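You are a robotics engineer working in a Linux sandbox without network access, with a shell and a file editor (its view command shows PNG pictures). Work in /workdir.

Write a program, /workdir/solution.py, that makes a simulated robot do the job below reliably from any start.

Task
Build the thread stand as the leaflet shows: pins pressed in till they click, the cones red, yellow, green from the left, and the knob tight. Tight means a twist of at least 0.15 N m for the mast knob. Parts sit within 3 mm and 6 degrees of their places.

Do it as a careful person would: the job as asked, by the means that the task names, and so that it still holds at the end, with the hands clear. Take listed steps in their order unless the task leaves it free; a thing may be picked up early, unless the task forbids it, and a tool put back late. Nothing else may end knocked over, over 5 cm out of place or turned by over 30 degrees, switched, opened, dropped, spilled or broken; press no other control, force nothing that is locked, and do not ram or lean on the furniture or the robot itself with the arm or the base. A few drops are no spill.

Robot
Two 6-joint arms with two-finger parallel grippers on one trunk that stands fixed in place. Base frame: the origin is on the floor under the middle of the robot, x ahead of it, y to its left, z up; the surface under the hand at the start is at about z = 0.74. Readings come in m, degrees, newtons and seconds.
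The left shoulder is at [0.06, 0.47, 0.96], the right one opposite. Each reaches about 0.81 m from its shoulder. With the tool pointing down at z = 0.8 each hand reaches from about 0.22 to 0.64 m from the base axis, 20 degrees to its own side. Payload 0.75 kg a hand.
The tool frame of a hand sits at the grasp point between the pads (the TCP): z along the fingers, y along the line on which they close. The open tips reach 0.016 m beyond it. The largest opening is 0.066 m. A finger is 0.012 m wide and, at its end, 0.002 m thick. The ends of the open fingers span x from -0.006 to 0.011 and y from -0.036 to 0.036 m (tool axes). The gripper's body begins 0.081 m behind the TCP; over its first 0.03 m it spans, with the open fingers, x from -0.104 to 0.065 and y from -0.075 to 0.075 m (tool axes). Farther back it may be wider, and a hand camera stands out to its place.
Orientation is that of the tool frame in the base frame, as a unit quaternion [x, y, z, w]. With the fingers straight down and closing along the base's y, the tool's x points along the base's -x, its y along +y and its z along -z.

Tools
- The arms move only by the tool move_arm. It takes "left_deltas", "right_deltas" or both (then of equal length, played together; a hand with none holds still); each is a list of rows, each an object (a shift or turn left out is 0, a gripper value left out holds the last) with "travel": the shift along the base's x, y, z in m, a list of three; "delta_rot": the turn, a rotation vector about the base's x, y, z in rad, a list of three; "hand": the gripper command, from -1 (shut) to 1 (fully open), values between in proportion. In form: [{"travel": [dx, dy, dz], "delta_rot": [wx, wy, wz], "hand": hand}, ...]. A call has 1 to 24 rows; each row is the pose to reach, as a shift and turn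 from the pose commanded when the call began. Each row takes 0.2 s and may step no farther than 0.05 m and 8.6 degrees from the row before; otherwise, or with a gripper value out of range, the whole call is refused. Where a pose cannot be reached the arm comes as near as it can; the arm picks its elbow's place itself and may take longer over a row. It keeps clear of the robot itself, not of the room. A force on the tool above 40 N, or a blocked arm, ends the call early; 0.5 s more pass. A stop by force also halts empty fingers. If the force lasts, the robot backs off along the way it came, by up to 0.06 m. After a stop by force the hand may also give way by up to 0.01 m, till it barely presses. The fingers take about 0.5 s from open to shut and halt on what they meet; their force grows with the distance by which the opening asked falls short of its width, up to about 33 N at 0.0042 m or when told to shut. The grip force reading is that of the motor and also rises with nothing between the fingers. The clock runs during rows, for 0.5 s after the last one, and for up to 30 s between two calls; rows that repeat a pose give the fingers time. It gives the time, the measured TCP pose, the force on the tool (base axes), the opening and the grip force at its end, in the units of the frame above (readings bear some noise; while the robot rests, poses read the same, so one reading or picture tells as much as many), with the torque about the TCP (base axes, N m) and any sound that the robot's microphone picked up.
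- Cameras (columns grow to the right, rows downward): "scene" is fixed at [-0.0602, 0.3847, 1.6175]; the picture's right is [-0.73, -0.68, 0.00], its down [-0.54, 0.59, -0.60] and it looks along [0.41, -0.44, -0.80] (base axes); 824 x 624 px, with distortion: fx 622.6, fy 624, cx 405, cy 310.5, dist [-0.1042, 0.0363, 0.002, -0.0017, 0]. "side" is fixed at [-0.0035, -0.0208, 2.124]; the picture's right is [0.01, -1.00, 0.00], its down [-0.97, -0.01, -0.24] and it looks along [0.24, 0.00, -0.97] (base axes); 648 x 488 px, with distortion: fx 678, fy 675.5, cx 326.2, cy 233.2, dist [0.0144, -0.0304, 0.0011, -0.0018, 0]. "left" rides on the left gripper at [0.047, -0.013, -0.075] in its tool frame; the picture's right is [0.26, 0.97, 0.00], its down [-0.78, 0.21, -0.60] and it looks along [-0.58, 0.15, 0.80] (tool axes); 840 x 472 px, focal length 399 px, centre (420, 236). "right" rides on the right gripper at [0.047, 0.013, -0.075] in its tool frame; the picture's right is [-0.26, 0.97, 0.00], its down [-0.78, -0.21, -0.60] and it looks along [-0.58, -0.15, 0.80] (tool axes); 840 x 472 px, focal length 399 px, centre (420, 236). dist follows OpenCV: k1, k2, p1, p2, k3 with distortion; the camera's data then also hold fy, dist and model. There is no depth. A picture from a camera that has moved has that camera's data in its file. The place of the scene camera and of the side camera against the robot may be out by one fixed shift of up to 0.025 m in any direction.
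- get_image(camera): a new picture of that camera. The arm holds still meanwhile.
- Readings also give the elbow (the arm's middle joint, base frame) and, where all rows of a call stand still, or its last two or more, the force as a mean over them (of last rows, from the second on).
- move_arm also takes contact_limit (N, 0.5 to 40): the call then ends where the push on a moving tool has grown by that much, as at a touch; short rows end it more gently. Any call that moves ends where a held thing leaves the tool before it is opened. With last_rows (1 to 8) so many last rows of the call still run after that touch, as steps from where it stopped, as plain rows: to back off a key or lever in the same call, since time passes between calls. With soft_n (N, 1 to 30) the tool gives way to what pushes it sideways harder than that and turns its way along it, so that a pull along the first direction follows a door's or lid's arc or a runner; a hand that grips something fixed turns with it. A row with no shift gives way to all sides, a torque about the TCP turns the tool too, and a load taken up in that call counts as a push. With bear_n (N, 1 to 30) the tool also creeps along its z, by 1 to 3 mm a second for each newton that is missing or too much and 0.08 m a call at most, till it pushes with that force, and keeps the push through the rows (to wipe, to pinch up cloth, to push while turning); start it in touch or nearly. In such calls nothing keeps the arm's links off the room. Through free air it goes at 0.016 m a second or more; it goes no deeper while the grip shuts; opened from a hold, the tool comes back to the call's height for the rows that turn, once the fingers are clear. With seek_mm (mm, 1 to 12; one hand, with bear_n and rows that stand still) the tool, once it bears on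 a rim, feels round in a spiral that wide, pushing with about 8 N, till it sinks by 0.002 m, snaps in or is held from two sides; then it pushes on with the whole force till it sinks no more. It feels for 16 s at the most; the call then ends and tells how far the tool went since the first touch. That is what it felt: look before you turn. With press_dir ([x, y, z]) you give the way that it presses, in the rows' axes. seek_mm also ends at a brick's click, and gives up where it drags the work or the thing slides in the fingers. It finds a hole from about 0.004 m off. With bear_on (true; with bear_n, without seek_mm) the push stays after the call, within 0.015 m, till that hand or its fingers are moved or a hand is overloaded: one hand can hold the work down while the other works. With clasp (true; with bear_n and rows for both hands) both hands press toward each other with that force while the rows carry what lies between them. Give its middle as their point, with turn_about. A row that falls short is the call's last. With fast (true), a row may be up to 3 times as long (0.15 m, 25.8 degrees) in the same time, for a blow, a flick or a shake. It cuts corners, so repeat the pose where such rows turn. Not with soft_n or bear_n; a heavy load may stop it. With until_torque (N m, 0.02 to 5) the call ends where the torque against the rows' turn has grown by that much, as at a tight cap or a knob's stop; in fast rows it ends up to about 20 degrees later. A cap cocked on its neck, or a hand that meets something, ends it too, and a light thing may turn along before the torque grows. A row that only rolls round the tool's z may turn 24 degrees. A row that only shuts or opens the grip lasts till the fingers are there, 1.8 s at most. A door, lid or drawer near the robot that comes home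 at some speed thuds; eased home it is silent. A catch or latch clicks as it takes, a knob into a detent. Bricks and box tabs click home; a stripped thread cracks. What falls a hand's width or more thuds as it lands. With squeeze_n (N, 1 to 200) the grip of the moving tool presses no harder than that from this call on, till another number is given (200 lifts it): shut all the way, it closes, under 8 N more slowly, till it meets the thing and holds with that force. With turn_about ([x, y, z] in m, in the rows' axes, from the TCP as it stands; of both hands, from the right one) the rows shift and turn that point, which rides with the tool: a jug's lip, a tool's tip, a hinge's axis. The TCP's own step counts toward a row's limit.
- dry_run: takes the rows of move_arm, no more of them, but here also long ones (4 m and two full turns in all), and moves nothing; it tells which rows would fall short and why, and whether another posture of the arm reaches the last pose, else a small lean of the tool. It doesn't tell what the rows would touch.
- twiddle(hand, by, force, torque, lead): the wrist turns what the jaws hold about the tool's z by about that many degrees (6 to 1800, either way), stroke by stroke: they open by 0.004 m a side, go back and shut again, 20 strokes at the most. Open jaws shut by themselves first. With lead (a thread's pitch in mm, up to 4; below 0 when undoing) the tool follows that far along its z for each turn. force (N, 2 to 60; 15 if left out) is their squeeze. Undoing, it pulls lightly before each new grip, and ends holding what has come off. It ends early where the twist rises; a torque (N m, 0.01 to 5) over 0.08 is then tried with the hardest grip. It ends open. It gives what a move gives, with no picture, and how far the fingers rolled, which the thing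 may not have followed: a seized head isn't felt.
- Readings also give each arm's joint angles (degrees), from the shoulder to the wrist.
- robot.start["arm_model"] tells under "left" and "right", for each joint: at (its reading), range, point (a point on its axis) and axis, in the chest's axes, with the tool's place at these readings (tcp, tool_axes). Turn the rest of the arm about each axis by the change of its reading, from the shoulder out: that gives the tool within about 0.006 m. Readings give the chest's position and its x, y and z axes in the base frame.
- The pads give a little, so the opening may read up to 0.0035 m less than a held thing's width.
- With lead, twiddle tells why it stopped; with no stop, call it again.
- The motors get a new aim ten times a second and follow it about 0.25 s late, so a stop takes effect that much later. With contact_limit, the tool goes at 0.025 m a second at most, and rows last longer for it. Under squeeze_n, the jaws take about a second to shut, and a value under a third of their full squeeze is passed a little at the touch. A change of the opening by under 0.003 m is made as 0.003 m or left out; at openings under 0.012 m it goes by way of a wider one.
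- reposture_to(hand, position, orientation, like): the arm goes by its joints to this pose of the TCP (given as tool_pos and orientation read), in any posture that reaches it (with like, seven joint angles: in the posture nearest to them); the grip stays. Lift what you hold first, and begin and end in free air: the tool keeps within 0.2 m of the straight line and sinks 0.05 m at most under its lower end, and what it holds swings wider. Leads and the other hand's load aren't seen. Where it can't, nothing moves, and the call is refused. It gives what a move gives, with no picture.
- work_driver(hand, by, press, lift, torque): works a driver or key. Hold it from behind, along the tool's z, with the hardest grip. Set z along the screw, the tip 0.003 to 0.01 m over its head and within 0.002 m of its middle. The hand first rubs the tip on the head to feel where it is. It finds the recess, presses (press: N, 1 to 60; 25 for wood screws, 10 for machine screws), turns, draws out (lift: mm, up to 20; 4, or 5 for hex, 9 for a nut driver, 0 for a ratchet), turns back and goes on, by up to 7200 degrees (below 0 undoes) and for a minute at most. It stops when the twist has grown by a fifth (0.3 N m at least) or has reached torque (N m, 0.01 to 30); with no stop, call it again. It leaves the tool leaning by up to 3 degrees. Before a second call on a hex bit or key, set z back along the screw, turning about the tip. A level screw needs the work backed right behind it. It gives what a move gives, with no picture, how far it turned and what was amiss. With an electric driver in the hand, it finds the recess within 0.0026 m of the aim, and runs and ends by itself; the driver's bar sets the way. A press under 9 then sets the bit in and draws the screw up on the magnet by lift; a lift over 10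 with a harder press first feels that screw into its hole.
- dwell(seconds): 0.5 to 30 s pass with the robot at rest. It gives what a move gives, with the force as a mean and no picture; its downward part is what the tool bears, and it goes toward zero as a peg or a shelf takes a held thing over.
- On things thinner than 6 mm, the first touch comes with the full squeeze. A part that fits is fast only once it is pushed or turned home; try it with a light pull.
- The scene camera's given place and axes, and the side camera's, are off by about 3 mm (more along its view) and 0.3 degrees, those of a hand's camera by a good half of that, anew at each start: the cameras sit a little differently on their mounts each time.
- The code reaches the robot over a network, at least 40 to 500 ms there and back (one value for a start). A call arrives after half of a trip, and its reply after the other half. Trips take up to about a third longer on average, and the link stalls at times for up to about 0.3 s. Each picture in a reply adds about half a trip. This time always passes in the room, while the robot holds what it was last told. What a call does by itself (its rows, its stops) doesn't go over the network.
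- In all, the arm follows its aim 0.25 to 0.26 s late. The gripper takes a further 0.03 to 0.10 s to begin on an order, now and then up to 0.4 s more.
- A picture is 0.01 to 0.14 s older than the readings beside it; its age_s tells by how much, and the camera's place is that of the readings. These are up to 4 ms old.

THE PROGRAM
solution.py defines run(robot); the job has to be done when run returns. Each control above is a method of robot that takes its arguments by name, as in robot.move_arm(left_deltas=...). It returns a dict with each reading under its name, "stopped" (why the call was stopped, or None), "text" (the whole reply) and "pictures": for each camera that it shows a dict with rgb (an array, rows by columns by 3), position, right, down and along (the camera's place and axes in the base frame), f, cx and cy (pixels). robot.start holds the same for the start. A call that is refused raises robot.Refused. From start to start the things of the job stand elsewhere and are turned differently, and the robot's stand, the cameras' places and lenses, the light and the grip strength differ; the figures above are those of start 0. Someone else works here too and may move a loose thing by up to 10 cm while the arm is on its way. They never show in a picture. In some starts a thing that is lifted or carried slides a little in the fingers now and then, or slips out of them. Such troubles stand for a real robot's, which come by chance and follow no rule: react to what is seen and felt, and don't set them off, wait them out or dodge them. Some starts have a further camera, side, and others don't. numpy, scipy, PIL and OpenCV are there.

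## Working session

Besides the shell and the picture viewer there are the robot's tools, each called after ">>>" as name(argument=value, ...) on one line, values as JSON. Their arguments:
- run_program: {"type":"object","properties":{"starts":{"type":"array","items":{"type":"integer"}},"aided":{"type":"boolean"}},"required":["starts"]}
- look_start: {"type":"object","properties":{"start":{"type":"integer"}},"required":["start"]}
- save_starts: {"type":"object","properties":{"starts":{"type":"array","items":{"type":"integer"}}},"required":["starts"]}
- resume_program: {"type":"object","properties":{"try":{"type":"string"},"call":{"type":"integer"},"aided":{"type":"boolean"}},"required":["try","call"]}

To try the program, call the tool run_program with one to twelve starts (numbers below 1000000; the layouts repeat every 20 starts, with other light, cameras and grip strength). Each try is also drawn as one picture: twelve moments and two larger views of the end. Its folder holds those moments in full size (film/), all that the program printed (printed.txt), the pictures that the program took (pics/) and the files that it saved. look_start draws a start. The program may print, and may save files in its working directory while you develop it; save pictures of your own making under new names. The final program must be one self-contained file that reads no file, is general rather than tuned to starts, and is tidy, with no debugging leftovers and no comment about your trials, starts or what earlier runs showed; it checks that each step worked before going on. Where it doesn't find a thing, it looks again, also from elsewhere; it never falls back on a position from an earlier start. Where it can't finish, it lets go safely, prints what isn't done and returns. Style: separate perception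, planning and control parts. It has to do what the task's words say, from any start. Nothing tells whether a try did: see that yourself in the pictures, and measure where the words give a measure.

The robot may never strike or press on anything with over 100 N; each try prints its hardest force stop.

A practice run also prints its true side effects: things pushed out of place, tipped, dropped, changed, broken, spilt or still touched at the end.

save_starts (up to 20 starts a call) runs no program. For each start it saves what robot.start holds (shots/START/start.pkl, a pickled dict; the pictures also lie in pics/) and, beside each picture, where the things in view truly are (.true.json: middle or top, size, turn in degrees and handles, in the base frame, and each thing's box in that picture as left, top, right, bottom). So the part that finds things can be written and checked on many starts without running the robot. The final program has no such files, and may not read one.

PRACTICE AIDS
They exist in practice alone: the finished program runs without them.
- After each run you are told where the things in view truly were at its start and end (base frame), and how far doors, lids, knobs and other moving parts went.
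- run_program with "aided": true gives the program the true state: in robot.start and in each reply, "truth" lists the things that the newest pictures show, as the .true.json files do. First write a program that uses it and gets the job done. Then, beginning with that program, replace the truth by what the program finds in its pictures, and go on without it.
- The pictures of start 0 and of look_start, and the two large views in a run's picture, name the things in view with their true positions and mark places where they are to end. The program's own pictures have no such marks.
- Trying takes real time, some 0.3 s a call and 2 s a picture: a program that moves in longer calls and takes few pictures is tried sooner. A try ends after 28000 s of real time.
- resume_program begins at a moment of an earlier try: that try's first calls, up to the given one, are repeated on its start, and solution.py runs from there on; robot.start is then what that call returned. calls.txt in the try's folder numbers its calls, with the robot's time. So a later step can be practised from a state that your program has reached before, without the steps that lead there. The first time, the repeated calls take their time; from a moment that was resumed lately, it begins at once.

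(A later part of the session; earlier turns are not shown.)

```bash
cd /workdir; cat src/30_calibration.py src/40_planning.py
```

```text
# ==================================================================================================
# Arm model and calibration
# ==================================================================================================

JOINTS = [0, 1, 3, 4, 5, 6]               # the robot lists a seventh joint that does not move
SIDES = {"left": 1, "right": -1}


class Chain:
    """The kinematics of one arm in the robot's base frame; at zero angles it points straight up."""

    def __init__(self, start, name):
        model = start["arm_model"][name]
        chest = np.array(start["chest position"])
        self.points = np.array(model["point"])[JOINTS] + chest
        self.axes = unit(np.array(model["axis"])[JOINTS])
        self.tool = pose(model["tcp"] + chest,
                         Rotation.from_matrix(np.transpose(model["tool_axes"])).as_matrix())
        tool, axes, points = self.frames(-np.radians(model["at"])[JOINTS])
        points[:, 1], points[3:, 0] = points[0, 1], points[2, 0]          # takes out the rounding
        self.axes, self.points = np.round(axes), points
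        self.tool = pose([*points[5, :2], tool[2, 3]], np.round(tool[:3, :3]))

    def frames(self, q):
        """The tool's pose, and each joint's axis and a point on it."""
        rotation, shift = np.eye(3), np.zeros(3)
        axes, points = np.empty((6, 3)), np.empty((6, 3))
        for i in range(6):
            axes[i], points[i] = rotation @ self.axes[i], rotation @ self.points[i] + shift
            rotation = rotation @ turn(self.axes[i] * q[i])
            shift = points[i] - rotation @ self.points[i]
        return pose(shift, rotation) @ self.tool, axes, points

    def forward(self, q):
        return self.frames(q)[0]

    def slope(self, q, point=(0, 0, 0)):
        """The twist of a point on the tool for a unit turn of each joint, in columns."""
        tool, axes, points = self.frames(q)
        return np.hstack([np.cross(axes, carry(tool, point) - points), axes]).T

    def solve(self, target):
        """The joint angles for a tool pose, with the elbow up and the wrist bent down, or None."""
        shoulder, elbow, wrist = self.points[[1, 2, 4]]
        moved = target @ inverse(self.tool)
        reach = carry(moved, wrist) - shoulder
        upper, fore = norm(elbow - shoulder), norm(wrist - elbow)
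        cosine = (reach @ reach - upper ** 2 - fore ** 2) / (2 * upper * fore)
        if abs(cosine) >= 1:
            return None
        bend, crook = np.arccos(cosine), np.arctan2(*(elbow - shoulder)[[0, 2]])
        bearing = np.arctan2(reach[1], reach[0])
        pitch = np.arctan2(norm(reach[:2]), reach[2]) - np.arctan2(fore * np.sin(bend), upper + fore * cosine)
        r = turn(-Y * (pitch + bend)) @ turn(-Z * bearing) @ moved[:3, :3]
        q = [bearing, pitch - crook, bend + crook, np.arctan2(r[1, 2], r[0, 2]),
             np.arccos(np.clip(r[2, 2], -1, 1)), np.arctan2(r[2, 1], -r[2, 0])]
        return q * np.sign(self.axes.sum(1))

    def weight_torques(self, q):
        """Roughly the torque of the arm's own weight about each joint, in N m."""
        tool, axes, points = self.frames(q)
        masses = [(8, 1, (points[1] + points[2]) / 2), (6, 2, (points[2] + points[4]) / 2),
                  (9, 5, carry(tool, [-0.015, 0, -0.11]))]
        return sum(np.cross(at - points, -weight * Z) * (np.arange(6) <= joint)[:, None] * axes
                   for weight, joint, at in masses).sum(1)


Sighting = namedtuple("Sighting", "name q torques read seen information")


class Calibration:
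    """Learns from the hand cameras how the arms' readings relate to true poses in the stand frame.

    The unknowns are a twist of the stand and, for each arm, its joints' offsets, their give under
    the arm's weight, a twist of its foot and one of its camera's mount.
    """

    ARM_SPREAD = np.r_[np.full(6, 2.5 * DEG), np.full(6, 0.1 * DEG), np.full(3, 2 * MM), np.full(3, 0.1 * DEG)]
    SLOP = spread(0.3, 0.06)              # what the model leaves unexplained at any one pose

    def __init__(self, chains, mounts, stand):
        self.chains, self.first_mounts, self.first_stand = chains, mounts, stand
        self.slots = {name: slice(6 + 24 * i, 30 + 24 * i) for i, name in enumerate(SIDES)}
        self.prior = block_diag(np.linalg.inv(spread([20, 20, 2], [0.1, 0.1, 2])),
                                *[block_diag(np.diag(self.ARM_SPREAD ** -2), mounts[name].information)
                                  for name in SIDES])
        self.state = np.zeros(len(self.prior))
        self.covariance = np.linalg.inv(self.prior)
        self.sightings = []

    def frame(self, name):
        """Takes an arm's own coordinates to the stand frame."""
        twist = self.state[self.slots[name]][12:18]
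        foot = shifted(swung(pose(), self.chains[name].points[0], twist[3:]), twist[:3])
        return inverse(nudged(self.first_stand, self.state[:6])) @ foot

    def mount(self, name):
        """The pose of a hand's camera in its tool frame."""
        return nudged(self.first_mounts[name].pose, self.state[self.slots[name]][18:])

    def bend(self, name, torques):
        """How far the true joint angles lie from the read ones."""
        arm = self.state[self.slots[name]]
        return arm[:6] + arm[6:12] * torques

    def predict(self, name, q, read, torques):
        """The true pose of a hand's camera from the tool's read pose, and its slope by the unknowns."""
        chain, frame = self.chains[name], self.frame(name)
        tool, axes, points = chain.frames(q + self.bend(name, torques))
        tool = frame @ tool @ inverse(chain.forward(q)) @ read
        camera = tool @ self.mount(name)
        axes, points = axes @ frame[:3, :3].T, carry(frame, points)
        joints = np.hstack([np.cross(axes, camera[:3, 3] - points), axes]).T
        slope = np.zeros((6, len(self.state)))
        slope[:, :6] = -lever(camera[:3, 3])
        slope[:, self.slots[name]] = np.hstack([joints, joints * torques, lever(camera[:3, 3] - points[0]),
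                                                np.kron(np.eye(2), tool[:3, :3])])
        return camera, slope

    def camera(self, name, q, view=None):
        """The expected pose of a hand's camera, at a posture or for a picture, and its covariance."""
        chain = self.chains[name]
        read = chain.forward(q) if view is None else view.read_pose @ inverse(camera_mount(SIDES[name]))
        camera, slope = self.predict(name, q, read, chain.weight_torques(q))
        return camera, slope @ self.covariance @ slope.T + self.SLOP

    def add(self, name, q, view, fit):
        """Takes in a measured camera pose and solves anew for all the unknowns."""
        information = np.linalg.inv(np.linalg.inv(fit.information + 1e-3 * np.eye(6)) + self.SLOP)
        self.sightings.append(Sighting(name, q, self.chains[name].weight_torques(q),
                                       view.read_pose @ inverse(camera_mount(SIDES[name])), fit.pose, information))
        for _ in range(3 if len(self.sightings) < 16 else 1):
            normal, pull = self.prior, -self.prior @ self.state
            for s in self.sightings:
                camera, slope = self.predict(s.name, s.q, s.read, s.torques)
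                miss = gap(s.seen, camera)
                trust = 1 if s is self.sightings[-1] else 1 / (1 + miss @ s.information @ miss / 40)
                normal = normal + trust * slope.T @ s.information @ slope
                pull = pull + trust * slope.T @ s.information @ miss
            self.covariance = np.linalg.inv(normal)
            self.state = self.state + self.covariance @ pull


# ==================================================================================================
# Planning: postures, clear paths and places to look from
# ==================================================================================================

DOWN = np.diag([-1.0, 1.0, -1.0])


def attitude(bearing, tilt):
    """The tool's rotation with the fingers leaning by `tilt` from straight down toward `bearing`."""
    return turn(Z * bearing) @ turn(-Y * tilt) @ DOWN


def tool_at(point, rotation, tool_point):
    """The tool pose that brings a point of the tool frame to a point in the room."""
    return pose(point - rotation @ tool_point, rotation)


def clearance(points, solids):
    """The least distance between some points and some solids, up to as much as is of interest."""
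    least, across = 25 * MM, np.transpose(points).copy()
    for solid in solids:
        centre, reach = solid.pose[:3, 3], np.abs(solid.pose[:3, :3]) @ solid.half + max(least, 0)
        near = np.all([np.abs(across[axis] - centre[axis]) < reach[axis] for axis in range(3)], 0)
        if near.any():
            least = min(least, distances(points[near], [solid]).min())
    return least


class Arm:
    """An arm as the planner knows it: read joint angles against true poses in the stand frame."""

    LOWEST = np.radians([-120, -80, 37, -110, 15, -168])
    HIGHEST = np.radians([120, 65, 150, 110, 120, 168])
    SLACK = np.radians([20, 4.5, 10, 30, 5, 6])           # by which a move may pass these on its way

    def __init__(self, name, calibration):
        self.name, self.calibration, self.chain = name, calibration, calibration.chains[name]

    @property
    def shoulder(self):
        return carry(self.calibration.frame(self.name), self.chain.points[1])

    @property
    def mount(self):
        return self.calibration.mount(self.name)

    def bend(self, q):
        return self.calibration.bend(self.name, self.chain.weight_torques(q))

    def tool(self, q):
        return self.calibration.frame(self.name) @ self.chain.forward(q + self.bend(q))

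    def joints(self, tool, slack=0.0):
        """The joint angles for a tool pose, or None if they pass the working range and a share of its slack."""
        q = self.chain.solve(inverse(self.calibration.frame(self.name)) @ tool)
        low, high = self.LOWEST - slack * self.SLACK, self.HIGHEST + slack * self.SLACK
        if q is None or (q < low - 0.2).any() or (q > high + 0.2).any():
            return None
        q = q - self.bend(q)
        return q if ((q > low) & (q < high)).all() else None

    def strain(self, q):
        """Grows from 0 toward 1 for each joint that nears the end of its working range."""
        room = np.minimum(q - self.LOWEST, self.HIGHEST - q) / np.radians([10, 10, 14, 50, 25, 40])
        return (np.maximum(1 - room, 0) ** 2).sum()

    def outward(self, point):
        """The bearing from the shoulder to a point."""
        return np.arctan2(*(point - self.shoulder)[1::-1])


def straight_path(arm, start, goal, pivot=(0, 0, 0)):
    """Joint angles that take a point of the tool along a straight line, or None."""
    start, goal = start @ pose(pivot), goal @ pose(pivot)
    twist = gap(goal, start)
    count = int(2 + norm(twist[:3]) / (8 * MM) + norm(twist[3:]) / (4 * DEG))
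    path = [arm.joints(nudged(start, part * twist) @ inverse(pose(pivot)), 1)
            for part in np.linspace(0, 1, count)[1:]]
    return None if any(q is None for q in path) else np.array(path)


def clear_path(arm, start, goal, points, solids, margin=14 * MM):
    """Joint angles that take the points of a hand from one posture to another past the solids.

    The arm lifts and draws in on the way as far as it has to. Near the two ends the path may be
    as tight as they are themselves.
    """
    def room(q):
        return clearance(carry(arm.tool(q), points), solids)

    parts = np.linspace(0, 1, 25)
    ease = np.clip(np.minimum(parts, 1 - parts) / 0.2, 0, 1)
    allowed = np.where(parts < 0.5, min(room(start), margin), min(room(goal), margin)) - 2 * MM
    allowed = allowed + ease * (margin - allowed)
    detours = np.radians([(0, 0), (4, 0), (8, 0), (14, 0), (22, 0), (22, 25), (32, 0), (32, 30), (45, 30)])
    for lift, draw in detours:
        along = np.clip((parts - 0.12) / 0.76, 0, 1) if lift else parts
        detour = np.array([0, -lift - draw, draw, 0, lift, 0])
        path = np.clip(start + np.outer(along, goal - start) + np.outer(ease, detour),
                       arm.LOWEST - arm.SLACK, arm.HIGHEST + arm.SLACK)
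        if all(room(q) > least for q, least in zip(path[1:-1], allowed[1:-1])):
            return path
    return None


Vantage = namedtuple("Vantage", "q tool eye")


def vantages(arm, point, distance, points, solids, tilts=(-30, -15, 0, 15, 30, 45)):
    """Clear postures from which the hand's camera sees a point between the open fingers."""
    camera = arm.mount[:3, 3]
    sight = camera + distance * unit(TIP - camera)
    found = []
    for bearing in arm.outward(point) + np.radians(np.arange(-120, 121, 20)):
        for tilt in np.radians(tilts):
            tool = tool_at(point, attitude(bearing, tilt), sight)
            q = arm.joints(tool)
            if q is not None and clearance(carry(tool, points), solids) > 20 * MM:
                found.append(Vantage(q, tool, carry(tool, camera)))
    return found


# ---- grasps ---------------------------------------------------------------------------------------

PINCH = np.array([3.5, 0, 13]) * MM       # the middle of the patch with which the fingers hold
LIFT = 28 * MM                            # by which a part is first raised straight up
HOVER = 14 * MM                           # over the height at which a part would first touch

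# `tool` is the tool's pose in the part's frame, `width` the part's where it is held, `opening`
# that of the fingers on their way to it, and `cost` grows as the grasp gets less sure.
Grasp = namedtuple("Grasp", "tool width opening cost")
Posture = namedtuple("Posture", "cost tool")
Transfer = namedtuple("Transfer", "hand part grasp source pick seat place")
Route = namedtuple("Route", "cost transfers")


class Seat(namedtuple("Seat", "base offset depth repeat swing", defaults=[0])):
    """Where a part is or is to be put: the part that it goes on (or None) and its pose on that, how
    far it is lowered from the first touch, the turn after which it sits the same (0 for any), and
    how far the hand must be free to turn it either way."""

    @property
    def pose(self):
        return self.offset if self.base is None else self.base.pose @ self.offset

    @property
    def place(self):
        return self.pose[:3, 3]

    @property
    def axis(self):
        """The way in which a part is lifted off."""
        return self.base.pose[:3, 2] if self.base else Z

    def turned(self, t, angle):
        return swung(t, self.place, self.pose[:3, 2] * angle)

    def poses(self):
        return [self.turned(self.pose, angle) for angle in np.arange(0, 2 * np.pi - 1e-6, self.repeat or 15 * DEG)]

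    def nearest(self, near):
        """The way of sitting here that is nearest to a pose."""
        angle = rotvec(self.pose[:3, :3].T @ near[:3, :3])[2]
        return self.turned(self.pose, angle - wrapped(angle, self.repeat) if self.repeat else angle)

    def misfit(self, t):
        """By what distance and angle a pose is off."""
        error = gap(t, self.nearest(t))
        return norm(error[:3]), norm(error[3:])

    def tool(self, hand):
        """The tool pose with which a hand's load sits here."""
        return self.nearest(hand.tool @ hand.hold) @ inverse(hand.hold)

    def raised(self, tool):
        return shifted(tool, max(self.depth + HOVER, LIFT) * self.axis)

    def moves(self, tool):
        """The poses that a hand must reach from one in which it holds a part here."""
        swings = [self.turned(tool, sign * self.swing) for sign in (1, -1) if self.swing]
        return [self.raised(tool), backed(tool)] + swings


def grasps(points, tilts, width, room, bearings=(0,), best_tilt=0):
    """Ways to hold a part at some points, of which the first is the surest; lengths in millimetres.

    The fingers hold so shy that their leaning tips do not stand out past the part's foot, nor, if
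    they lean far enough to take it lying, past its side.
    """
    def grasp(rank, point, bearing, tilt):
        cosine, sine, overhang = np.cos(tilt * DEG), abs(np.sin(tilt * DEG)), (TIP - PINCH)[2] / MM
        lowest = 1.3 + overhang * cosine + 5 * sine
        shy = max(1.3 + overhang * sine + 5 * abs(cosine) - width / 2, 0) / sine if abs(tilt) > 35 else 0
        tool = tool_at(np.maximum(point, [-999, -999, lowest]) * MM, attitude(bearing * DEG, tilt * DEG),
                       PINCH + shy * MM * Z)
        cost = 0.15 * rank ** 2 + min(((abs(tilt) - best_tilt) / 25) ** 2, 4.5)
        return Grasp(tool, width * MM, (width + room) * MM, cost)

    return [grasp(rank, point, bearing, sign * tilt) for rank, point in enumerate(points)
            for bearing in bearings for tilt in tilts for sign in ((1, -1) if tilt else (1,))]


LEANING = (0, 8, 15, 22, 30, 38, 45, 52)
LYING, UPENDED = (60, 75, 90), (120, 128, 135, 142)
GRASPS = {name: sorted(options, key=lambda grasp: grasp.cost) for name, options in {
    "pin": (grasps([(0, 0, 68), (0, 0, 54)], LEANING + LYING, 12, 14)
            + grasps([(0, 0, z) for z in (43, 30, 76, 18)], LYING, 12, 9)),
    "holder": grasps([(0, 0, 15)], LEANING + LYING + UPENDED, 33, 18),
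    "cone": grasps([(0, 0, 78)], LEANING[:-3], 43, 20) + grasps([(0, 0, 62)], LEANING[-3:] + LYING, 46.5, 19),
    "mast": grasps([(0, 0, 150), (0, 0, 165), (0, 0, 135)], (45, 55, 65, 75, 90), 14, 14, best_tilt=50),
    "thread guide": [grasp for side in (1, -1) for grasp in grasps(
        [(0, side * y, 4.5) for y in (16, 23, 30, 38, 46, 54)], LEANING, 24, 14, (90, -90))],
    "knob": grasps([(0, 0, 10)], LEANING + LYING, 29, 16) + grasps([(0, 0, 8.5)], UPENDED, 29, 16)}.items()}


def backed(tool, distance=65 * MM):
    return tool @ pose(-distance * Z)


def best_posture(arm, tools, moves, opening, solids):
    """Of some tool poses, the one that the arm reaches best and from which it is free to make some moves."""
    reached = []
    for tool in (tool for tool in tools if tool[2, 2] < -0.1):
        ends = [tool, *moves(tool)] if arm.joints(tool) is not None else [tool]
        joints = list(takewhile(lambda q: q is not None, map(arm.joints, ends)))
        if len(joints) == len(ends):
            reached.append((max(map(arm.strain, joints)) + 0.04 * abs(joints[0][5]), ends))
    points, best = gripper_points(opening), Posture(np.inf, None)
    low, high = [s for s in solids if is_low(s)], [s for s in solids if not is_low(s)]
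    for strain, (tool, *ends) in sorted(reached, key=lambda option: option[0]):
        if strain > best.cost:
            break
        sweep = np.vstack([carry(tool, points)] + [carry(nudged(tool, gap(end, tool) * part), points)
                                                   for end in ends for part in (0.33, 0.66, 1)])
        room = clearance(sweep, high)
        cost = strain + 1.5 * max(1 - room / (12 * MM), 0) ** 2
        if room > 3 * MM and cost < best.cost:
            over = clearance(sweep, low)                  # the fingers may brush these if they must
            cost += 0 if over > 0.5 * MM else 3 - 2 * over / MM
            best = Posture(cost, tool) if over > -1.5 * MM and cost < best.cost else best
    return best


class Site:
    """A seat among its surroundings, the cost of stopping there, and how the hands reach it."""

    def __init__(self, seat, solids, cost=0):
        self.seat, self.poses, self.solids, self.cost = seat, seat.poses(), solids, cost
        self.postures = {}

    def posture(self, hand, grasp):
        key = hand.name, id(grasp)
        if key not in self.postures:
            self.postures[key] = best_posture(hand.arm, [t @ grasp.tool for t in self.poses], self.seat.moves,
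                                              grasp.opening, self.solids)
        return self.postures[key]


def plan_direct(hands, part, source, target, limit=np.inf):
    """The best route of one transfer from one site to another, if one costs less than a limit."""
    best, sites = None, sorted((target, source), key=lambda site: -len(site.postures))
    for grasp, hand in product(GRASPS[part.kind.name], hands):
        cost = grasp.cost + part.failures[hand.name, id(grasp)]
        for site in sites:
            cost += site.posture(hand, grasp).cost if cost < limit else 0
        if cost < limit:
            pick, place = (site.posture(hand, grasp).tool for site in (source, target))
            transfer = Transfer(hand, part, grasp, source.seat, pick, target.seat, place)
            limit, best = cost, Route(cost, [transfer])
    return best


def plan_route(hands, part, source, target, limit, stops, relays):
    """The best route from site to site with so many stops at the most, if one costs less than a limit."""
    best = plan_direct(hands, part, source, target, limit)
    for stop in stops if relays else []:
        left = (best.cost - 0.1 if best else limit) - stop.cost
        last = plan_direct(hands, part, stop, target, left)
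        first = last and plan_route(hands, part, source, stop, left - last.cost, stops, relays - 1)
        if first:
            best = Route(first.cost + stop.cost + last.cost, first.transfers + last.transfers)
    return best


def free_sites(part, solids, toward):
    """Sites on the board at which a part may be set down, those nearest to some points first."""
    cell, span = 4 * MM, 28
    x, y = np.meshgrid(np.arange(-0.152, 0.17, cell), np.arange(-0.392, 0.396, cell))
    places = np.c_[x.ravel(), y.ravel(), np.zeros(x.size)]
    room = distances(places + 5 * MM * Z, [solid for solid in solids if solid is not BOARD])
    free = np.uint8(room > 12 * MM).reshape(x.shape)
    far = np.max([np.linalg.norm(places - point, axis=1) for point in toward], axis=0)
    body = np.vstack([surface_points(solid, cell) for solid in part.kind.solids])
    found = []
    for stance in (stance for stance in stances(part.kind, part.colour) if stance.cost < np.inf):
        oblong = is_oblong(part.kind, stance.pose)
        for yaw in np.radians(np.arange(0, 360 if oblong else 1, 15 if part.kind is GUIDE else 30)):
            turned = pose(rotation=turn(Z * yaw)) @ stance.pose
            cells = np.rint(carry(turned, body)[:, :2] / cell).astype(np.int32) + span
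            footprint = cv2.fillConvexPoly(np.zeros((2 * span + 1,) * 2, np.uint8), cv2.convexHull(cells), 1)
            fits = cv2.erode(free, footprint, borderValue=0).ravel() > 0
            for _ in range(4 if oblong else 10):
                if fits.any():
                    at = np.argmin(np.where(fits, far, np.inf))
                    seat = Seat(None, shifted(turned, places[at]), 0, part.kind.repeat)
                    found.append((stance.cost + far[at], Site(seat, solids, stance.cost)))
                    fits &= np.linalg.norm(places - places[at], axis=1) > 35 * MM
    return [site for _, site in sorted(found, key=lambda option: option[0])]


def swing_range(arm, tool, seat, solids):
    """The angles to which an open hand can turn about a seat's axis, anticlockwise and clockwise."""
    def is_free(angle):
        turned = seat.turned(tool, angle)
        q = arm.joints(turned)
        return (q is not None and arm.strain(q) < 1.2
                and clearance(carry(turned, gripper_points(FULL_OPENING)), solids) > 8 * MM)

    return [sign * max([15 * DEG, *takewhile(lambda angle: is_free(sign * angle), np.radians(range(20, 81, 5)))])
            for sign in (1, -1)]
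```

```bash
cd /workdir; cat src/50_control.py src/70_job.py
```

```text
# ==================================================================================================
# Control
# ==================================================================================================

CLICKS = ("snap", "click")


class Link:
    """Makes the calls to the robot, and keeps its latest readings and the sounds that it heard."""

    def __init__(self, robot):
        self.robot, self.reading, self.sounds = robot, robot.start, []

    def ask(self, tool, **arguments):
        try:
            reply = getattr(self.robot, tool)(**arguments)
        except self.robot.Refused as refusal:
            raise Setback(f"the robot refused a call: {refusal}") from refusal
        if reply.get("heard"):
            self.sounds.append(reply["heard"])
        return reply

    def call(self, tool, **arguments):
        self.reading = self.ask(tool, **arguments)
        return self.reading

    def picture(self, camera):
        return self.ask("get_image", camera=camera)["pictures"][camera]

    def heard(self, *words):
        return any(word in sound for sound in self.sounds for word in words)


class Hand:
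    """Moves one arm. Its joints trail their commands by a play that depends on the way they last
    turned, so the commands lead by as much, and what is left is taken out by the readings."""

    PLAY = np.radians([0.14, 0.35, 0.22, 0.21, 0.17, 0.18])
    PLAY_BY_LOAD = np.radians([0, 0.07, 0.03, 0, 0, 0])   # these three for each N m
    SAG_BY_LOAD = np.radians([0, 0.16, 0.1, 0, 0, 0])
    GIVE = np.radians([1.2, 0.22, 0.25, 5.5, 1.5, 5.5])
    GRID = np.stack(np.meshgrid(*[np.linspace(-1, 1, 13)] * 3), -1).reshape(-1, 3)

    def __init__(self, link, arm):
        self.link, self.arm, self.name, self.chain = link, arm, arm.name, arm.chain
        self.aim = self.command(self.q, 0)                # the standing command to the joints
        self.load, self.hold = None, None                 # the part in the fingers, and its pose in the tool frame
        self.grasp, self.origin, self.first_hold = None, None, None       # how and where that was taken

    @property
    def q(self):
        """The joint angles, refined by the tool's place, which is read more finely."""
        q = np.radians(self.link.reading[f"{self.name}_joint angles"])[JOINTS]
        slope = self.chain.slope(q)[:3]
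        miss = self.link.reading[f"{self.name}_tool_pos"] - self.chain.forward(q)[:3, 3]
        return q + slope.T @ np.linalg.solve(slope @ slope.T + 0.03 * np.eye(3), miss)

    @property
    def tool(self):
        return self.arm.tool(self.q)

    @property
    def opening(self):
        return self.link.reading[f"{self.name}_width"]

    @property
    def force(self):
        """How hard the tool seems to bear down, in newtons; friction in the joints adds to it."""
        reading = self.link.reading
        return reading.get(f"{self.name}_mean force", reading[f"{self.name}_wrist_force"])[2]

    def grips(self, grasp):
        return -5 * MM < self.opening - grasp.width < 5 * MM

    def points(self):
        """Points all over the gripper and its load, in the tool frame."""
        solids = placed(self.load.kind.solids, self.hold) if self.load else []
        return np.vstack([gripper_points(self.opening)] + [surface_points(solid, 12 * MM) for solid in solids])

    def miss(self, goal, point):
        """The shift that a point of the tool still has to make to lie as it does at a tool pose."""
        return carry(goal, point) - carry(self.tool, point)

    def height(self, goal, point):
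        return -self.miss(goal, point)[2]

    def slope(self, point):
        return np.kron(np.eye(2), self.arm.calibration.frame(self.name)[:3, :3]) @ self.chain.slope(self.q, point)

    def play(self, q):
        return self.PLAY + self.PLAY_BY_LOAD * np.abs(self.chain.weight_torques(q))

    def command(self, q, way):
        """The command that holds a posture after the joints have turned forward (1) or back (-1)."""
        return q + self.play(q) * way - self.SAG_BY_LOAD * self.chain.weight_torques(q)

    def send(self, poses, **options):
        """Plays the rows from one commanded pose through some more, and waits on the last."""
        steps = poses[:1]
        for start, end in zip(poses, poses[1:]):
            twist = gap(end, start)
            pieces = int(1 + max(norm(twist[:3]) / 0.048, norm(twist[3:]) / (8.4 * DEG)))
            steps += [nudged(start, twist * (i + 1) / pieces) for i in range(pieces)]
        steps.append(steps[-1])
        for first in range(1, len(steps), 24):
            twists = [gap(t, steps[first - 1]) for t in steps[first:first + 24]]
            rows = [{"travel": twist[:3].tolist(), "delta_rot": twist[3:].tolist()} for twist in twists]
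            stopped = self.link.call("move_arm", **{f"{self.name}_deltas": rows}, **options)["stopped"]
            if stopped:
                self.aim = self.command(self.q, 0)
                raise Stopped(f"the {self.name} arm {stopped}")

    def aim_at(self, commands, **options):
        self.send([self.chain.forward(command) for command in [self.aim, *commands]], **options)
        self.aim = commands[-1]

    def set_fingers(self, opening, squeeze=200):
        row = {"hand": float(np.clip(2 * opening / FULL_OPENING - 1, -1, 1))}
        self.link.call("move_arm", **{f"{self.name}_deltas": [row, row]}, squeeze_n=squeeze)

    # ---- through free air ----

    def timed(self, path, step):
        """Resamples a joint path into rows of about `step`, with a gentle start and end."""
        tools = [self.chain.forward(q) for q in path]
        twists = np.array([gap(b, a) for a, b in zip(tools, tools[1:])])
        lengths = np.maximum(np.linalg.norm(twists[:, :3], axis=1), 0.28 * np.linalg.norm(twists[:, 3:], axis=1))
        run = np.r_[0, np.cumsum(lengths + 1e-9)]
        count = int(np.ceil(run[-1] / step + (2 if run[-1] > step else 0)))
        pace = np.cumsum([min(i + 1, count - i, 3) for i in range(count)])
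        return np.array([np.interp(run[-1] * pace / pace[-1], run, angles) for angles in np.transpose(path)]).T

    def move(self, path, step=30 * MM, **options):
        """Runs through a joint path from the present posture."""
        if path is None:
            raise Setback(f"the {self.name} arm has no way to its goal")
        last, way, commands = self.q, np.zeros(6), []
        for q in self.timed([last, *path], step):
            way, last = np.where(np.abs(q - last) > 0.01 * DEG, np.sign(q - last), way), q
            commands.append(self.command(q, way))
        self.aim_at(commands, **options)
        self.aim = self.aim + np.abs(way) * (self.q - last)

    def glide(self, goal, step=12 * MM, **options):
        """Moves the tool along a straight line."""
        self.move(straight_path(self.arm, self.tool, goal), step, **options)

    def back_off(self, distance=65 * MM):
        """Draws the tool back, or else up, as far as the arm has room to."""
        for share, way in product((1, 0.7, 0.4), [Z] if self.load else [-self.tool[:3, 2], Z]):
            path = straight_path(self.arm, self.tool, shifted(self.tool, share * distance * way))
            if path is not None:
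                return self.move(path, 12 * MM)

    # ---- by small steps ----

    def shift(self, shift):
        """Shifts the command without turning it."""
        self.aim = self.aim + np.linalg.solve(self.slope(TIP), np.r_[shift, 0, 0, 0])
        self.send([pose(), pose(shift @ self.arm.calibration.frame(self.name)[:3, :3])])

    def steer(self, goal, point, push=None):
        """One small step of a point of the tool toward its goal.

        The robot follows turns only coarsely, so the command is just shifted, by as much as takes
        up the play of the joints concerned. With `push` the tool may be in touch, and the step is
        planned for bearing down with so many newtons.
        """
        q, slope, want = self.q, self.slope(point), self.miss(goal, point)
        follow, give, play = np.linalg.inv(slope)[:, :3], self.GIVE * slope[2], self.play(q)
        lead, shift = self.aim - self.command(q, 0) + give * (push or 0), want
        for span in np.array([9, 2.4, 0.6]) * MM:
            shifts = shift + span * self.GRID
            leads = lead + shifts @ follow.T
            turns = leads - np.clip(leads, -play, play)
            errors = np.c_[(turns @ slope[:3].T - want) * [1, 1, 0.4], 0.04 * turns, 0.06 * (shifts - want)]
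            best = np.argmin((errors ** 2).sum(1))
            shift = shifts[best]
        self.shift(shift)
        turned = self.q - q
        short = turns[best] - turned
        if push is not None:
            short -= give * (slope[2] @ short) / (slope[2] @ give)
        self.aim = self.aim - 0.6 * short
        if push is None:
            self.aim = np.where(np.abs(turned) > 0.15 * DEG, self.command(self.q, np.sign(turned)), self.aim)

    def approach(self, goal, point, way=Z, tolerance=0.7 * MM):
        """Brings a point of the tool to its goal with a run-up from the side `way`."""
        across = unit(np.cross(Z, carry(goal, point) - self.arm.shoulder))
        for tries in range(4):
            self.glide(shifted(goal, 19 * MM * way + 3 * MM * across), 8 * MM)
            self.glide(shifted(goal, 9 * MM * way + 1 * MM * across), 5 * MM)
            for distance, aside in ((5, 0.4), (2.3, 0), (0, 0)):
                self.steer(shifted(goal, (distance * way + aside * across) * MM), point)
            if norm(np.cross(self.miss(goal, point), way)) < tolerance * (1 + tries / 3):
                return

    # ---- in touch ----

    def softness(self, point):
        """How far the command has to sink for each newton of push."""
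        slope = self.slope(point)[2]
        return slope @ (self.GIVE * slope)

    def push(self, point, more):
        """Bears down harder, by leading each joint as far as it will give."""
        self.aim_at([self.aim - self.GIVE * self.slope(point)[2] * more])

    def lower(self, goal, point, floor, force=7, step=2 * MM, axis=Z):
        """Lowers a point of the tool along an axis through its goal, to the height `floor` over
        that or till it bears on something with about `force`. Returns the height that it came to."""
        height, push, softness, free = self.height(goal, point), 0, self.softness(point), min(self.force, 3)
        for _ in range(60):
            borne, aside = self.force - free, norm(self.miss(shifted(goal, height * axis), point))
            if height < floor or (push > 0 and borne > force) or push > 1.6 * force:
                break
            if push == 0 or (push < 2 and borne < 2.5 and aside > 0.7 * MM):
                asked = min(step, height - floor + MM)
                self.steer(shifted(goal, (height - asked) * axis), point, 0)
            elif push < 3 and borne < 6:
                asked = 2.2 * MM
                self.shift(-asked * axis)
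            else:
                asked = force / 4 * softness
                self.push(point, force / 4)
            sunk = height - self.height(goal, point)
            dbg("      lower %.1f" % push, -self.miss(goal, point) / MM, self.force, tload(self))  # DEBUG
            height, push = height - sunk, 0 if sunk > asked / 2 else push + (asked - sunk) / softness
        return height

    def press(self, goal, point, force):
        """Presses harder by steps, keeping a point of the tool over its goal, till something
        clicks or the force reads that high."""
        for _ in range(36):
            if self.force > force or self.link.heard(*CLICKS):
                break
            slope, aside = self.slope(point)[:3], self.miss(goal, point) * [1, 1, 0]
            more = np.interp(norm(aside), [MM, 3 * MM], [2.5, 0.5])
            self.shift(0.8 * aside - more * slope @ (self.GIVE * slope[2]))
            dbg("      press", -self.miss(goal, point) / MM, self.force, self.link.sounds, tpin(self.link.reading))  # DEBUG

    def ease(self):
        """Takes the push off the tool, and takes it back down if it rises."""
        height = self.tool[2, 3]
        self.aim_at([self.command(self.q, 0.7 * np.clip(-self.slope(TIP)[2] / 0.15, -1, 1))])
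        for _ in range(4):
            if self.tool[2, 3] > height + 0.8 * MM:
                dbg("      risen", (self.tool[2, 3] - height) / MM)  # DEBUG
                self.shift(-3 * MM * Z)


# ==================================================================================================
# The workplace: where things are, kept up to date by looking
# ==================================================================================================

class Part:
    def __init__(self, kind, colour):
        self.kind, self.colour = kind, colour
        self.name = f"{colour} {kind.name}" if kind is CONE else kind.name
        self.pose, self.last_pose = None, None            # while its place is not known, and before that
        self.depth = 0                                    # by which it sits in or on something
        self.home = None                                  # the seat that it is fitted on
        self.may_be_swapped = False                       # end for end, if it was found lying
        self.failures = Counter()                         # for each hand and grasp

    def lose(self):
        self.pose, self.last_pose = None, self.pose

    @property
    def has_strayed(self):
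        return self.last_pose is not None

    @property
    def seat(self):
        return Seat(None, self.pose, self.depth, self.kind.repeat)

    @property
    def place(self):
        return self.pose[:3, 3]

    @property
    def solids(self):
        return [] if self.pose is None else placed(self.kind.solids, self.pose)


class Workplace:
    """Both hands, and what has been learnt about the arms and the things on the board."""

    REST = np.radians([15, -25, 105, 0, 95, 15])
    UNSURVEYED = [box([-0.3, -0.5, 0], [0.3, 0.5, 0.12])]

    def __init__(self, robot):
        self.link = Link(robot)
        chains = {name: Chain(robot.start, name) for name in SIDES}
        mounts = {name: find_mount(View(robot.start["pictures"][name]), side, robot.start[f"{name}_width"])
                  for name, side in SIDES.items()}
        self.calibration = Calibration(chains, mounts, pose([0.4, 0, BOARD_HEIGHT]))
        self.hands = [Hand(self.link, Arm(name, self.calibration)) for name in SIDES]
        self.parts = ([Part(CONE, colour) for colour in ("red", "yellow", "green")]
                      + [Part(GUIDE, "orange"), Part(MAST, "grey")] + [Part(HOLDER, "white") for _ in HOLES]
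                      + [Part(KNOB, "dark")] + [Part(PIN, "grey") for _ in HOLES])
        self.fitted = []

    def loose(self, kind, colour=None):
        return [part for part in self.parts
                if part.kind is kind and colour in (None, part.colour) and part not in self.fitted]

    def other(self, hand):
        return next(other for other in self.hands if other is not hand)

    def fixtures(self):
        return FIXTURES + placed(SURROUNDINGS, self.calibration.frame("left"))

    def things(self, *without):
        """The solids of all that is on the board or in a hand."""
        for hand in self.hands:
            if hand.load:
                hand.load.pose = hand.tool @ hand.hold
        return self.fixtures() + [s for part in self.parts if part not in without for s in part.solids]

    def obstacles(self, hand):
        other = self.other(hand)
        unsure = self.UNSURVEYED if any(part.pose is None for part in self.parts) else []
        return self.things(hand.load) + unsure + gripper_solids(other.tool, other.opening)

    def travel(self, hand, q):
        """Takes a hand to a posture, by way of its rest if there is no more direct way."""
        def way(start, goal):
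            return clear_path(hand.arm, start, goal, hand.points(), self.obstacles(hand))

        legs = [way(hand.q, q)]
        if legs[0] is None:
            legs = [way(hand.q, self.REST), way(self.REST, q)]
        for leg in legs:
            hand.move(leg, (28 if hand.load else 42) * MM)

    def reach(self, hand, tool):
        q = hand.arm.joints(tool, 0.7)
        if q is None:
            raise Setback(f"the {hand.name} arm cannot reach its goal")
        self.travel(hand, q)

    def rest(self, hand):
        if np.abs(hand.q - self.REST).max() > 8 * DEG:
            self.travel(hand, self.REST)

    # ---- pictures ----

    def snap(self, hand):
        """A picture from a hand, with the camera's expected pose and that pose's covariance."""
        view, other = View(self.link.picture(hand.name)), self.other(hand)
        view.pose, covariance = self.calibration.camera(hand.name, hand.q, view)
        hide_fingers(view, view.pose @ inverse(hand.arm.mount), hand.opening)
        hide_fingers(view, other.tool, other.opening, 3)
        view.arm_screens = [box(*corners, other.tool) for corners in GRIPPER_BOXES]
        return view, covariance

    def look(self, hand):
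        """A picture from a hand; it refines the calibration if it shows enough of the landmarks."""
        view, covariance = self.snap(hand)
        view.screens = view.arm_screens + [swollen(solid, 2 * MM) for solid in self.things()[len(FIXTURES):]]
        fit = find_camera(view, covariance)
        view.is_placed = fit.found > max(0.7 * fit.expected, 30)
        if view.is_placed:
            self.calibration.add(hand.name, hand.q, view, fit)
            view.pose = self.calibration.camera(hand.name, hand.q, view)[0]
        return view

    def screened(self, views, part):
        """Some views, set up so that all but one part hides what lies behind it."""
        screens = [swollen(solid, -0.5 * MM * is_low(solid)) for solid in self.things(part)]
        for view in views:
            view.screens = view.arm_screens + screens
        return views

    def vantages(self, hand, point, distance, **options):
        return vantages(hand.arm, point, distance, hand.points(), self.obstacles(hand), **options)

    # ---- the first look round ----

    def find_stand(self):
        """Looks over the bench from high up till the base plate shows, and tells which hand saw it."""
        for y in (0.05, -0.1, 0.2):
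            for hand in self.hands:
                self.rest(self.other(hand))
                choice = self.vantages(hand, np.array([0, y * SIDES[hand.name], 0]), 0.33, tilts=(0, 15))
                self.travel(hand, min(choice, key=lambda v: hand.arm.strain(v.q) + norm(v.q[3:6:2]) / 4).q)
                stand = find_plate(self.snap(hand)[0])
                if stand is not None:
                    self.calibration.first_stand = self.calibration.first_stand @ stand
                    return hand
        raise Setback("the base plate is nowhere to be seen")

    def calibrate(self, hand):
        """Looks at the plate from the postures that teach most about the arm's errors."""
        self.rest(self.other(hand))
        choice = [v for distance in (0.24, 0.31) for v in self.vantages(hand, PLATE_TOP * Z, distance)]
        good = 0

        def merit(v):
            doubt = np.linalg.slogdet(self.calibration.camera(hand.name, v.q)[1])[1]
            worth = doubt if good else -2 * norm(v.q[3:6:2])              # the first one with a straight wrist
            return worth - 2 * hand.arm.strain(v.q) - norm(v.q - hand.q) / 2

        for _ in range(14):
            best = max(choice, key=merit)
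            choice = [v for v in choice if v is not best]
            self.travel(hand, best.q)
            good += self.look(hand).is_placed
            if good == 5:
                return
        raise Setback(f"the {hand.name} camera cannot make out the base plate")

    def sweep(self, hand, aims, swing):
        """Pictures of some places on the board, taken by turns from a little left and right."""
        def cost(v, bearing):
            upright = v.tool @ pose(rotation=DOWN)
            return hand.arm.strain(v.q) + abs(wrapped(heading(upright) - bearing)) + 2 * lean(upright)

        self.rest(self.other(hand))
        views = []
        for i, aim in enumerate(aims):
            bearing = hand.arm.outward(aim) + swing * (-1) ** i
            choice = self.vantages(hand, aim, 0.29, tilts=(-15, 0, 15, 30))
            if choice:
                self.travel(hand, min(choice, key=lambda v: cost(v, bearing)).q)
                views.append(self.look(hand))
        return views

    def identify(self, views, part):
        """The fit of a part among the things in some views that are not accounted for, or None."""
        kind, others = part.kind, [s for other in self.parts for s in other.solids]
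        twins = [s for other in self.parts if other.kind is kind for s in other.solids]
        body = np.vstack([surface_points(solid, 10 * MM) for solid in kind.solids])
        sure = 0.82 if part.has_strayed else 0.72
        self.screened(views, part)
        fits, resting = [], []

        def attempts():
            if part.has_strayed:
                yield fit_near(views, kind, part.last_pose, spread(2, 2))
            for hole in RACK_HOLES if kind is PIN else []:
                yield fit_resting(views, kind, pose(hole), 2)
            for stance in stances(kind, part.colour):
                for guess in spot(views, kind, stance, 7):
                    resting.append(fit_resting(views, kind, guess))
                    yield resting[-1]
            if part.has_strayed:
                likeliest = sorted(resting, key=match, reverse=True)[:4]
                leaning = (fit_leaning(views, kind, fit.pose) for fit in likeliest)
                yield from (fit for fit in leaning if fit.expected > 110)

        def is_possible(t):
            """Whether the part would rest on something there, and not be in anything."""
            points, centre = carry(t, body), middle(kind, t)[None]
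            return (clearance(points, RESTS + others) < 3 * MM and clearance(points, others) > -4 * MM
                    and clearance(centre, RESTS + twins) > 2 * MM and clearance(centre, [LEAFLET]) > 18 * MM)

        for fit in attempts():
            dbg("      try", round(match(fit), 2), fit.expected, middle(kind, fit.pose) / MM, clearance(carry(fit.pose, body), others) / MM, is_possible(fit.pose)) if match(fit) > 0.62 and part.has_strayed else 0  # DEBUG
            if is_possible(fit.pose):
                fits.append(fit)
                if match(fit) > sure:
                    break
        dbg("   identify", part.name, [(round(match(f), 2), round(lean(f.pose) / DEG), int(f.expected)) for f in fits if match(f) > 0.5]) if len(fits) > 1 else 0  # DEBUG
        return max((fit for fit in fits if match(fit) > 0.62), key=match, default=None)

    def recheck(self, views, part):
        """Measures a part anew if some views show its place, and gives it up for lost if it is not there."""
        fit = fit_near(self.screened(views, part), part.kind, part.pose, RESTING)
        dbg("   recheck", part.name, round(match(fit), 2), fit.expected, gap(fit.pose, part.pose) / TWIST_UNITS) if match(fit) < 0.7 or norm(gap(fit.pose, part.pose)[:3]) > 2 * MM else 0  # DEBUG
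        if match(fit) > 0.6:
            part.pose = fit.pose
        elif fit.expected > 60:
            part.lose()

    def recognise(self, views):
        """Finds in some views the parts whose places are not known, or no longer hold."""
        held = [hand.load for hand in self.hands]
        dump_survey(self, views)  # DEBUG
        for part in self.parts:
            if part.pose is not None and part not in self.fitted + held:
                self.recheck(views, part)
        for view in views:
            view.mask(view.taken, surface_points(BEFORE_BOARD, 50 * MM), 0)
        for part in sorted(self.parts, key=lambda part: part.pose is None):
            fit = self.identify(views, part) if part.pose is None else None
            if fit:
                moved = not part.has_strayed or norm(gap(fit.pose, part.last_pose)[:3]) > 8 * MM
                part.pose, part.depth = fit.pose, 0 if moved else part.depth
                part.may_be_swapped = part.kind is PIN and is_oblong(PIN, fit.pose)
                dbg("   found", part.name, round(match(fit), 2), part.place / MM, lean(fit.pose) / DEG, show(views, part.kind, fit.pose)) if part.last_pose is not None else 0  # DEBUG
            for view, solid in product(views, part.solids):
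                view.mask(view.taken, surface_points(solid, 50 * MM), 2)

    def survey(self):
        """Looks over the board, from other sides again if need be, till all parts have been found."""
        aims = [(-0.07, 0.19), (0.08, 0.2), (0.08, 0.33), (-0.07, 0.32)]
        if any(part.has_strayed for part in self.parts):
            aims = [(0.08, 0.06), (-0.07, 0.05)] + aims
        for swing in np.radians([20, -45, 70, -10, 45]):
            views = []
            for hand in self.hands:
                side = SIDES[hand.name]
                views += self.sweep(hand, [np.array([x, side * y, 0.02]) for x, y in aims], side * swing)
            self.recognise(views)
            missing = [part.name for part in self.parts if part.pose is None]
            if not missing:
                return
        raise DeadEnd(f"the {', '.join(missing)} cannot be found")

    def begin(self):
        first = self.find_stand()
        self.calibrate(first)
        self.calibrate(self.other(first))
        self.survey()
```

```bash
cd /workdir; cat dev/cones.py dev/cones3.py dev/final.py dev/faults.py; cat dev/sol.py | head -120; python dev/cones.py 'runs/03[5-9]*' 2>&1 | tail -70
```

```text
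import sys,glob,re;sys.path.insert(0,'/workdir/dev')
import rec,numpy as np
for run in sorted(glob.glob(sys.argv[1])):
    D=open(run+'/dbg.txt').read().split('STEP ')
    st={int(d.split()[0]):d for d in D[1:]}
    if 9 not in st: continue
    first,start,L=rec.load(run);T=[(c[0],t) for c in L for t in c[3].get('truth',[])]
    b=np.array([t['centre'] for n,t in T if t['name']=='stand base'][0]);o=[]
    for k,y in zip((6,7,8),(85,0,-85)):
        n1=int(st[k+1].split('\n')[0].split()[-2]);m=re.findall(r'seated \[([^\]]*)\]',st[k])[-1].split()[:2]
        H=[(n,tuple(np.rint((np.array(t['centre'])-b)[:2]*1000-(-20,y)).astype(int).tolist())) for n,t in T if t['name']=='serger cone' and n>=n1-3 and np.hypot(*((np.array(t['centre'])-b)[:2]*1000-(-20,y)))<10]
        ch=[H[0][1]]+[(n,h) for (n,h),(_,g) in zip(H[1:],H) if h!=g]
        o.append(f"[{float(m[0]):4.1f},{float(m[1]):4.1f}]{''.join(map(str,ch)).replace(' ','')}")
    print(run[5:],'  '.join(x.ljust(22) for x in o),flush=True)
import sys,glob,re;sys.path.insert(0,'/workdir/dev')
from reach import *
E=[]
for run in sorted(glob.glob(sys.argv[1])):
    D=open(run+'/dbg.txt').read().split('STEP ')
    st={int(d.split()[0]):d for d in D[1:]}
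    if 9 not in st: continue
    first,start,L=rec.load(run);T=[(c[0],t) for c in L for t in c[3].get('truth',[])]
    b=np.array([t['centre'] for n,t in T if t['name']=='stand base'][0]);o=[]
    for k,y in zip((6,7,8),(85,0,-85)):
        w,n=ck(run[5:],k+1);n=int(n);V=views_of(run[5:],w,n-1,n);part=w.fitted[-1]
        for v in V: v.arm_screens=[]
        w.screened(V,part);seat=np.array([-20,y])
        t=[(np.array(t['centre'])-b)[:2]*1000-seat for m,t in T if t['name']=='serger cone' and m>=n-3 and np.hypot(*((np.array(t['centre'])-b)[:2]*1000-seat))<10][0]
        flat=pose([*part.place[:2],PLATE_TOP])
        f=fit_near(V,CONE,flat,spread([2,2,.3],.15))
        e=[part.place[:2]/MM-seat-t,middle(CONE,part.pose)[:2]/MM-seat-t,middle(CONE,f.pose)[:2]/MM-seat-t];E.append(np.r_[e[0],e[1],e[2]])
        if norm(e[2])>1: print(run[5:],k,t,E[-1],round(match(f),2),flush=True)
print(len(E),'mean',np.mean(E,0),'std',np.std(E,0))
"""true final offsets of fitted parts from an aided log"""
import sys;sys.path.insert(0,'/workdir/dev')
import rec,numpy as np
np.set_printoptions(precision=1,suppress=True)
NOM={'spool pin':[(-20,y,48.8) for y in(85,0,-85)],'cone holder':[(-20,y,30.6) for y in(85,0,-85)],'serger cone':[(-20,y,68.1) for y in(85,0,-85)],'square mast':[(43,0,118.6)],'thread guide':[(14.5,0,204.4)],'mast knob':[(43,0,216.7)]}
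for run in sys.argv[1:]:
    first,start,L=rec.load(run);last={};b=None
    for n,name,a,r in [(0,'start',{},start)]+L:
        for t in r.get('truth',[]):
            if t['name']=='stand base': b=np.r_[t['centre'][:2],.749]
        for t in r.get('truth',[]):
            for i,p in enumerate(NOM.get(t['name'],[]) if b is not None else []):
                d=(np.array(t['centre'])-b)*1000-p
                if np.linalg.norm(d)<12: last[t['name'],i]=(d,t.get('tilt'),t.get('yaw'))
    print(run)
    for nm in NOM: print('  ',nm.ljust(13),'  '.join('%s t%s'%(v[0],v[1])+(' y%s'%v[2] if len(NOM[nm])==1 else '') for k,v in sorted(last.items()) if k[0]==nm))
FAULTS={21:{0:(20,10),9:(20,10),10:(20,10),11:(30,30)},22:{1:(15,3),3:(40,80),9:(50,25)},23:{0:(15,3),8:(30,20),10:(50,30)},
24:{0:(5,0),5:(20,0),6:(30,0)},25:{1:(30,0),4:(60,20),11:(20,0)},26:{2:(0,0),7:(60,10),10:(0,0)}}
exec(open('/workdir/dev/lib.py').read())
import rec,os,time
KINDS={k.name:k for k in(PIN,HOLDER,CONE,MAST,GUIDE,KNOB)}
class Pk(pickle.Pickler):
    def persistent_id(s,o): return o.name if isinstance(o,Kind) else 'robot' if isinstance(o,(rec.Recorder,rec.Replayer)) else None
def save(obj,robot):
    if isinstance(robot,rec.Recorder): Pk(open(f'ck{robot.n}.pkl','wb')).dump(obj);print('[ck %d]'%robot.n)
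def restore(path,robot):
    u=pickle.Unpickler(open(path,'rb'));u.persistent_load=lambda k:robot if k=='robot' else KINDS[k];return u.load()
def resume(robot):
    """dev/resume.txt: run and call"""
    a=open('/workdir/dev/resume.txt').read().split()
    if robot.start['time_s']==0 if 'time_s' in robot.start else False: return rec.Recorder(robot),None
    r=rec.Recorder(robot,int(a[1]));return r,restore(f'/workdir/runs/{a[0]}/ck{a[1]}.pkl',r)
U6=np.r_[[MM]*3,[DEG]*3]
def truth(r,name,near=None):
    T=[t for t in r.get('truth',[]) if t['name']==name];return T
def tpin(r,name="spool pin",f=lambda t:abs(t["centre"][1])<.18 and t["centre"][0]>.33): return [(t["centre"],t.get("tilt")) for t in r.get("truth",[]) if t["name"]==name and f(t)][-1:]
035_start13 [-0.5, 0.9](0,1)        [-1.7, 1.8](-1,2)       [-0.6,-1.8](0,-1)     
035_start14 [-1.0, 0.1](-1,-1)(941,(-1,0))(947,(-1,-1))(965,(-1,0))(969,(-1,-1))(975,(-1,0))  [ 0.4, 0.7](1,1)(929,(0,1))  [ 0.5, 0.1](0,0)      
035_start3 [ 0.4, 0.3](0,0)        [-0.0, 1.4](0,2)(756,(0,3))  [ 0.4, 1.9](1,2)      
035_start4 [ 1.3, 0.1](2,-1)       [ 1.2,-0.3](1,-1)(760,(1,0))(886,(1,-1))(892,(1,0))  [ 1.1, 1.5](1,1)      
035_start5 [ 0.1, 1.4](0,1)        [-1.2, 1.1](-1,2)       [ 0.4, 0.7](1,0)(1024,(0,0))(1028,(1,0))(1082,(0,0))
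036_start17 [-0.0, 0.3](0,0)        [ 0.4, 0.7](0,1)        [ 0.2,-0.6](0,-1)     
036_start8 [ 0.1, 1.1](0,1)        [ 0.3, 0.9](0,1)        [-0.1, 1.6](0,2)      
036_start9 [ 0.4,-0.0](1,-1)       [-0.8, 1.5](0,1)        [ 0.5, 1.3](0,1)      
037_start15 [-0.2, 0.0](0,0)(1067,(1,0))(1072,(0,0))  [ 0.1,-0.2](0,-1)       [ 0.7, 0.5](1,0)      
037_start20 [ 1.1,-1.1](1,-1)       [-0.4, 0.6](0,0)        [-0.9,-1.2](-2,-2)(943,(-1,-2))
038_start16 [ 1.1,-1.2](1,-2)       [-1.5, 1.1](-1,0)(1097,(-1,1))(1290,(-1,0))(1328,(-1,1))(1332,(-1,0))(1350,(-1,1))(1352,(-1,0))(1380,(-1,1))  [-0.0, 1.9](0,1)      
038_start18 [-0.9, 1.6](0,1)        [ 0.0, 0.6](0,0)        [-0.7, 1.2](0,0)      
038_start19 [ 0.3, 0.5](1,0)        [-0.2, 1.4](0,1)(896,(0,2))  [ 1.0, 1.4](1,2)      
038_start22 [-1.0, 1.3](0,0)        [ 0.6, 0.2](1,0)        [-0.1, 1.4](0,0)      
039_start21 [ 0.6,-0.8](1,-1)       [-0.4, 1.4](0,1)        [-0.4, 1.2](-1,1)     
039_start22 [-1.3, 1.4](-1,1)       [-0.5, 0.5](0,0)        [-0.8, 0.8](-1,2)     
039_start23 [ 0.5,-0.6](1,-1)       [-0.1, 1.1](0,1)        [ 1.5, 2.3](1,3)      
039_start24 [-0.1,-0.5](1,-1)       [-0.8, 0.7](-1,0)       [ 0.8, 2.1](1,1)      
039_start25 [ 1.0,-1.0](2,-2)(1065,(2,-1))(1073,(2,-2))(1075,(2,-1))  [-0.7, 0.7](-1,2)       [-0.1, 0.9](0,1)      
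```

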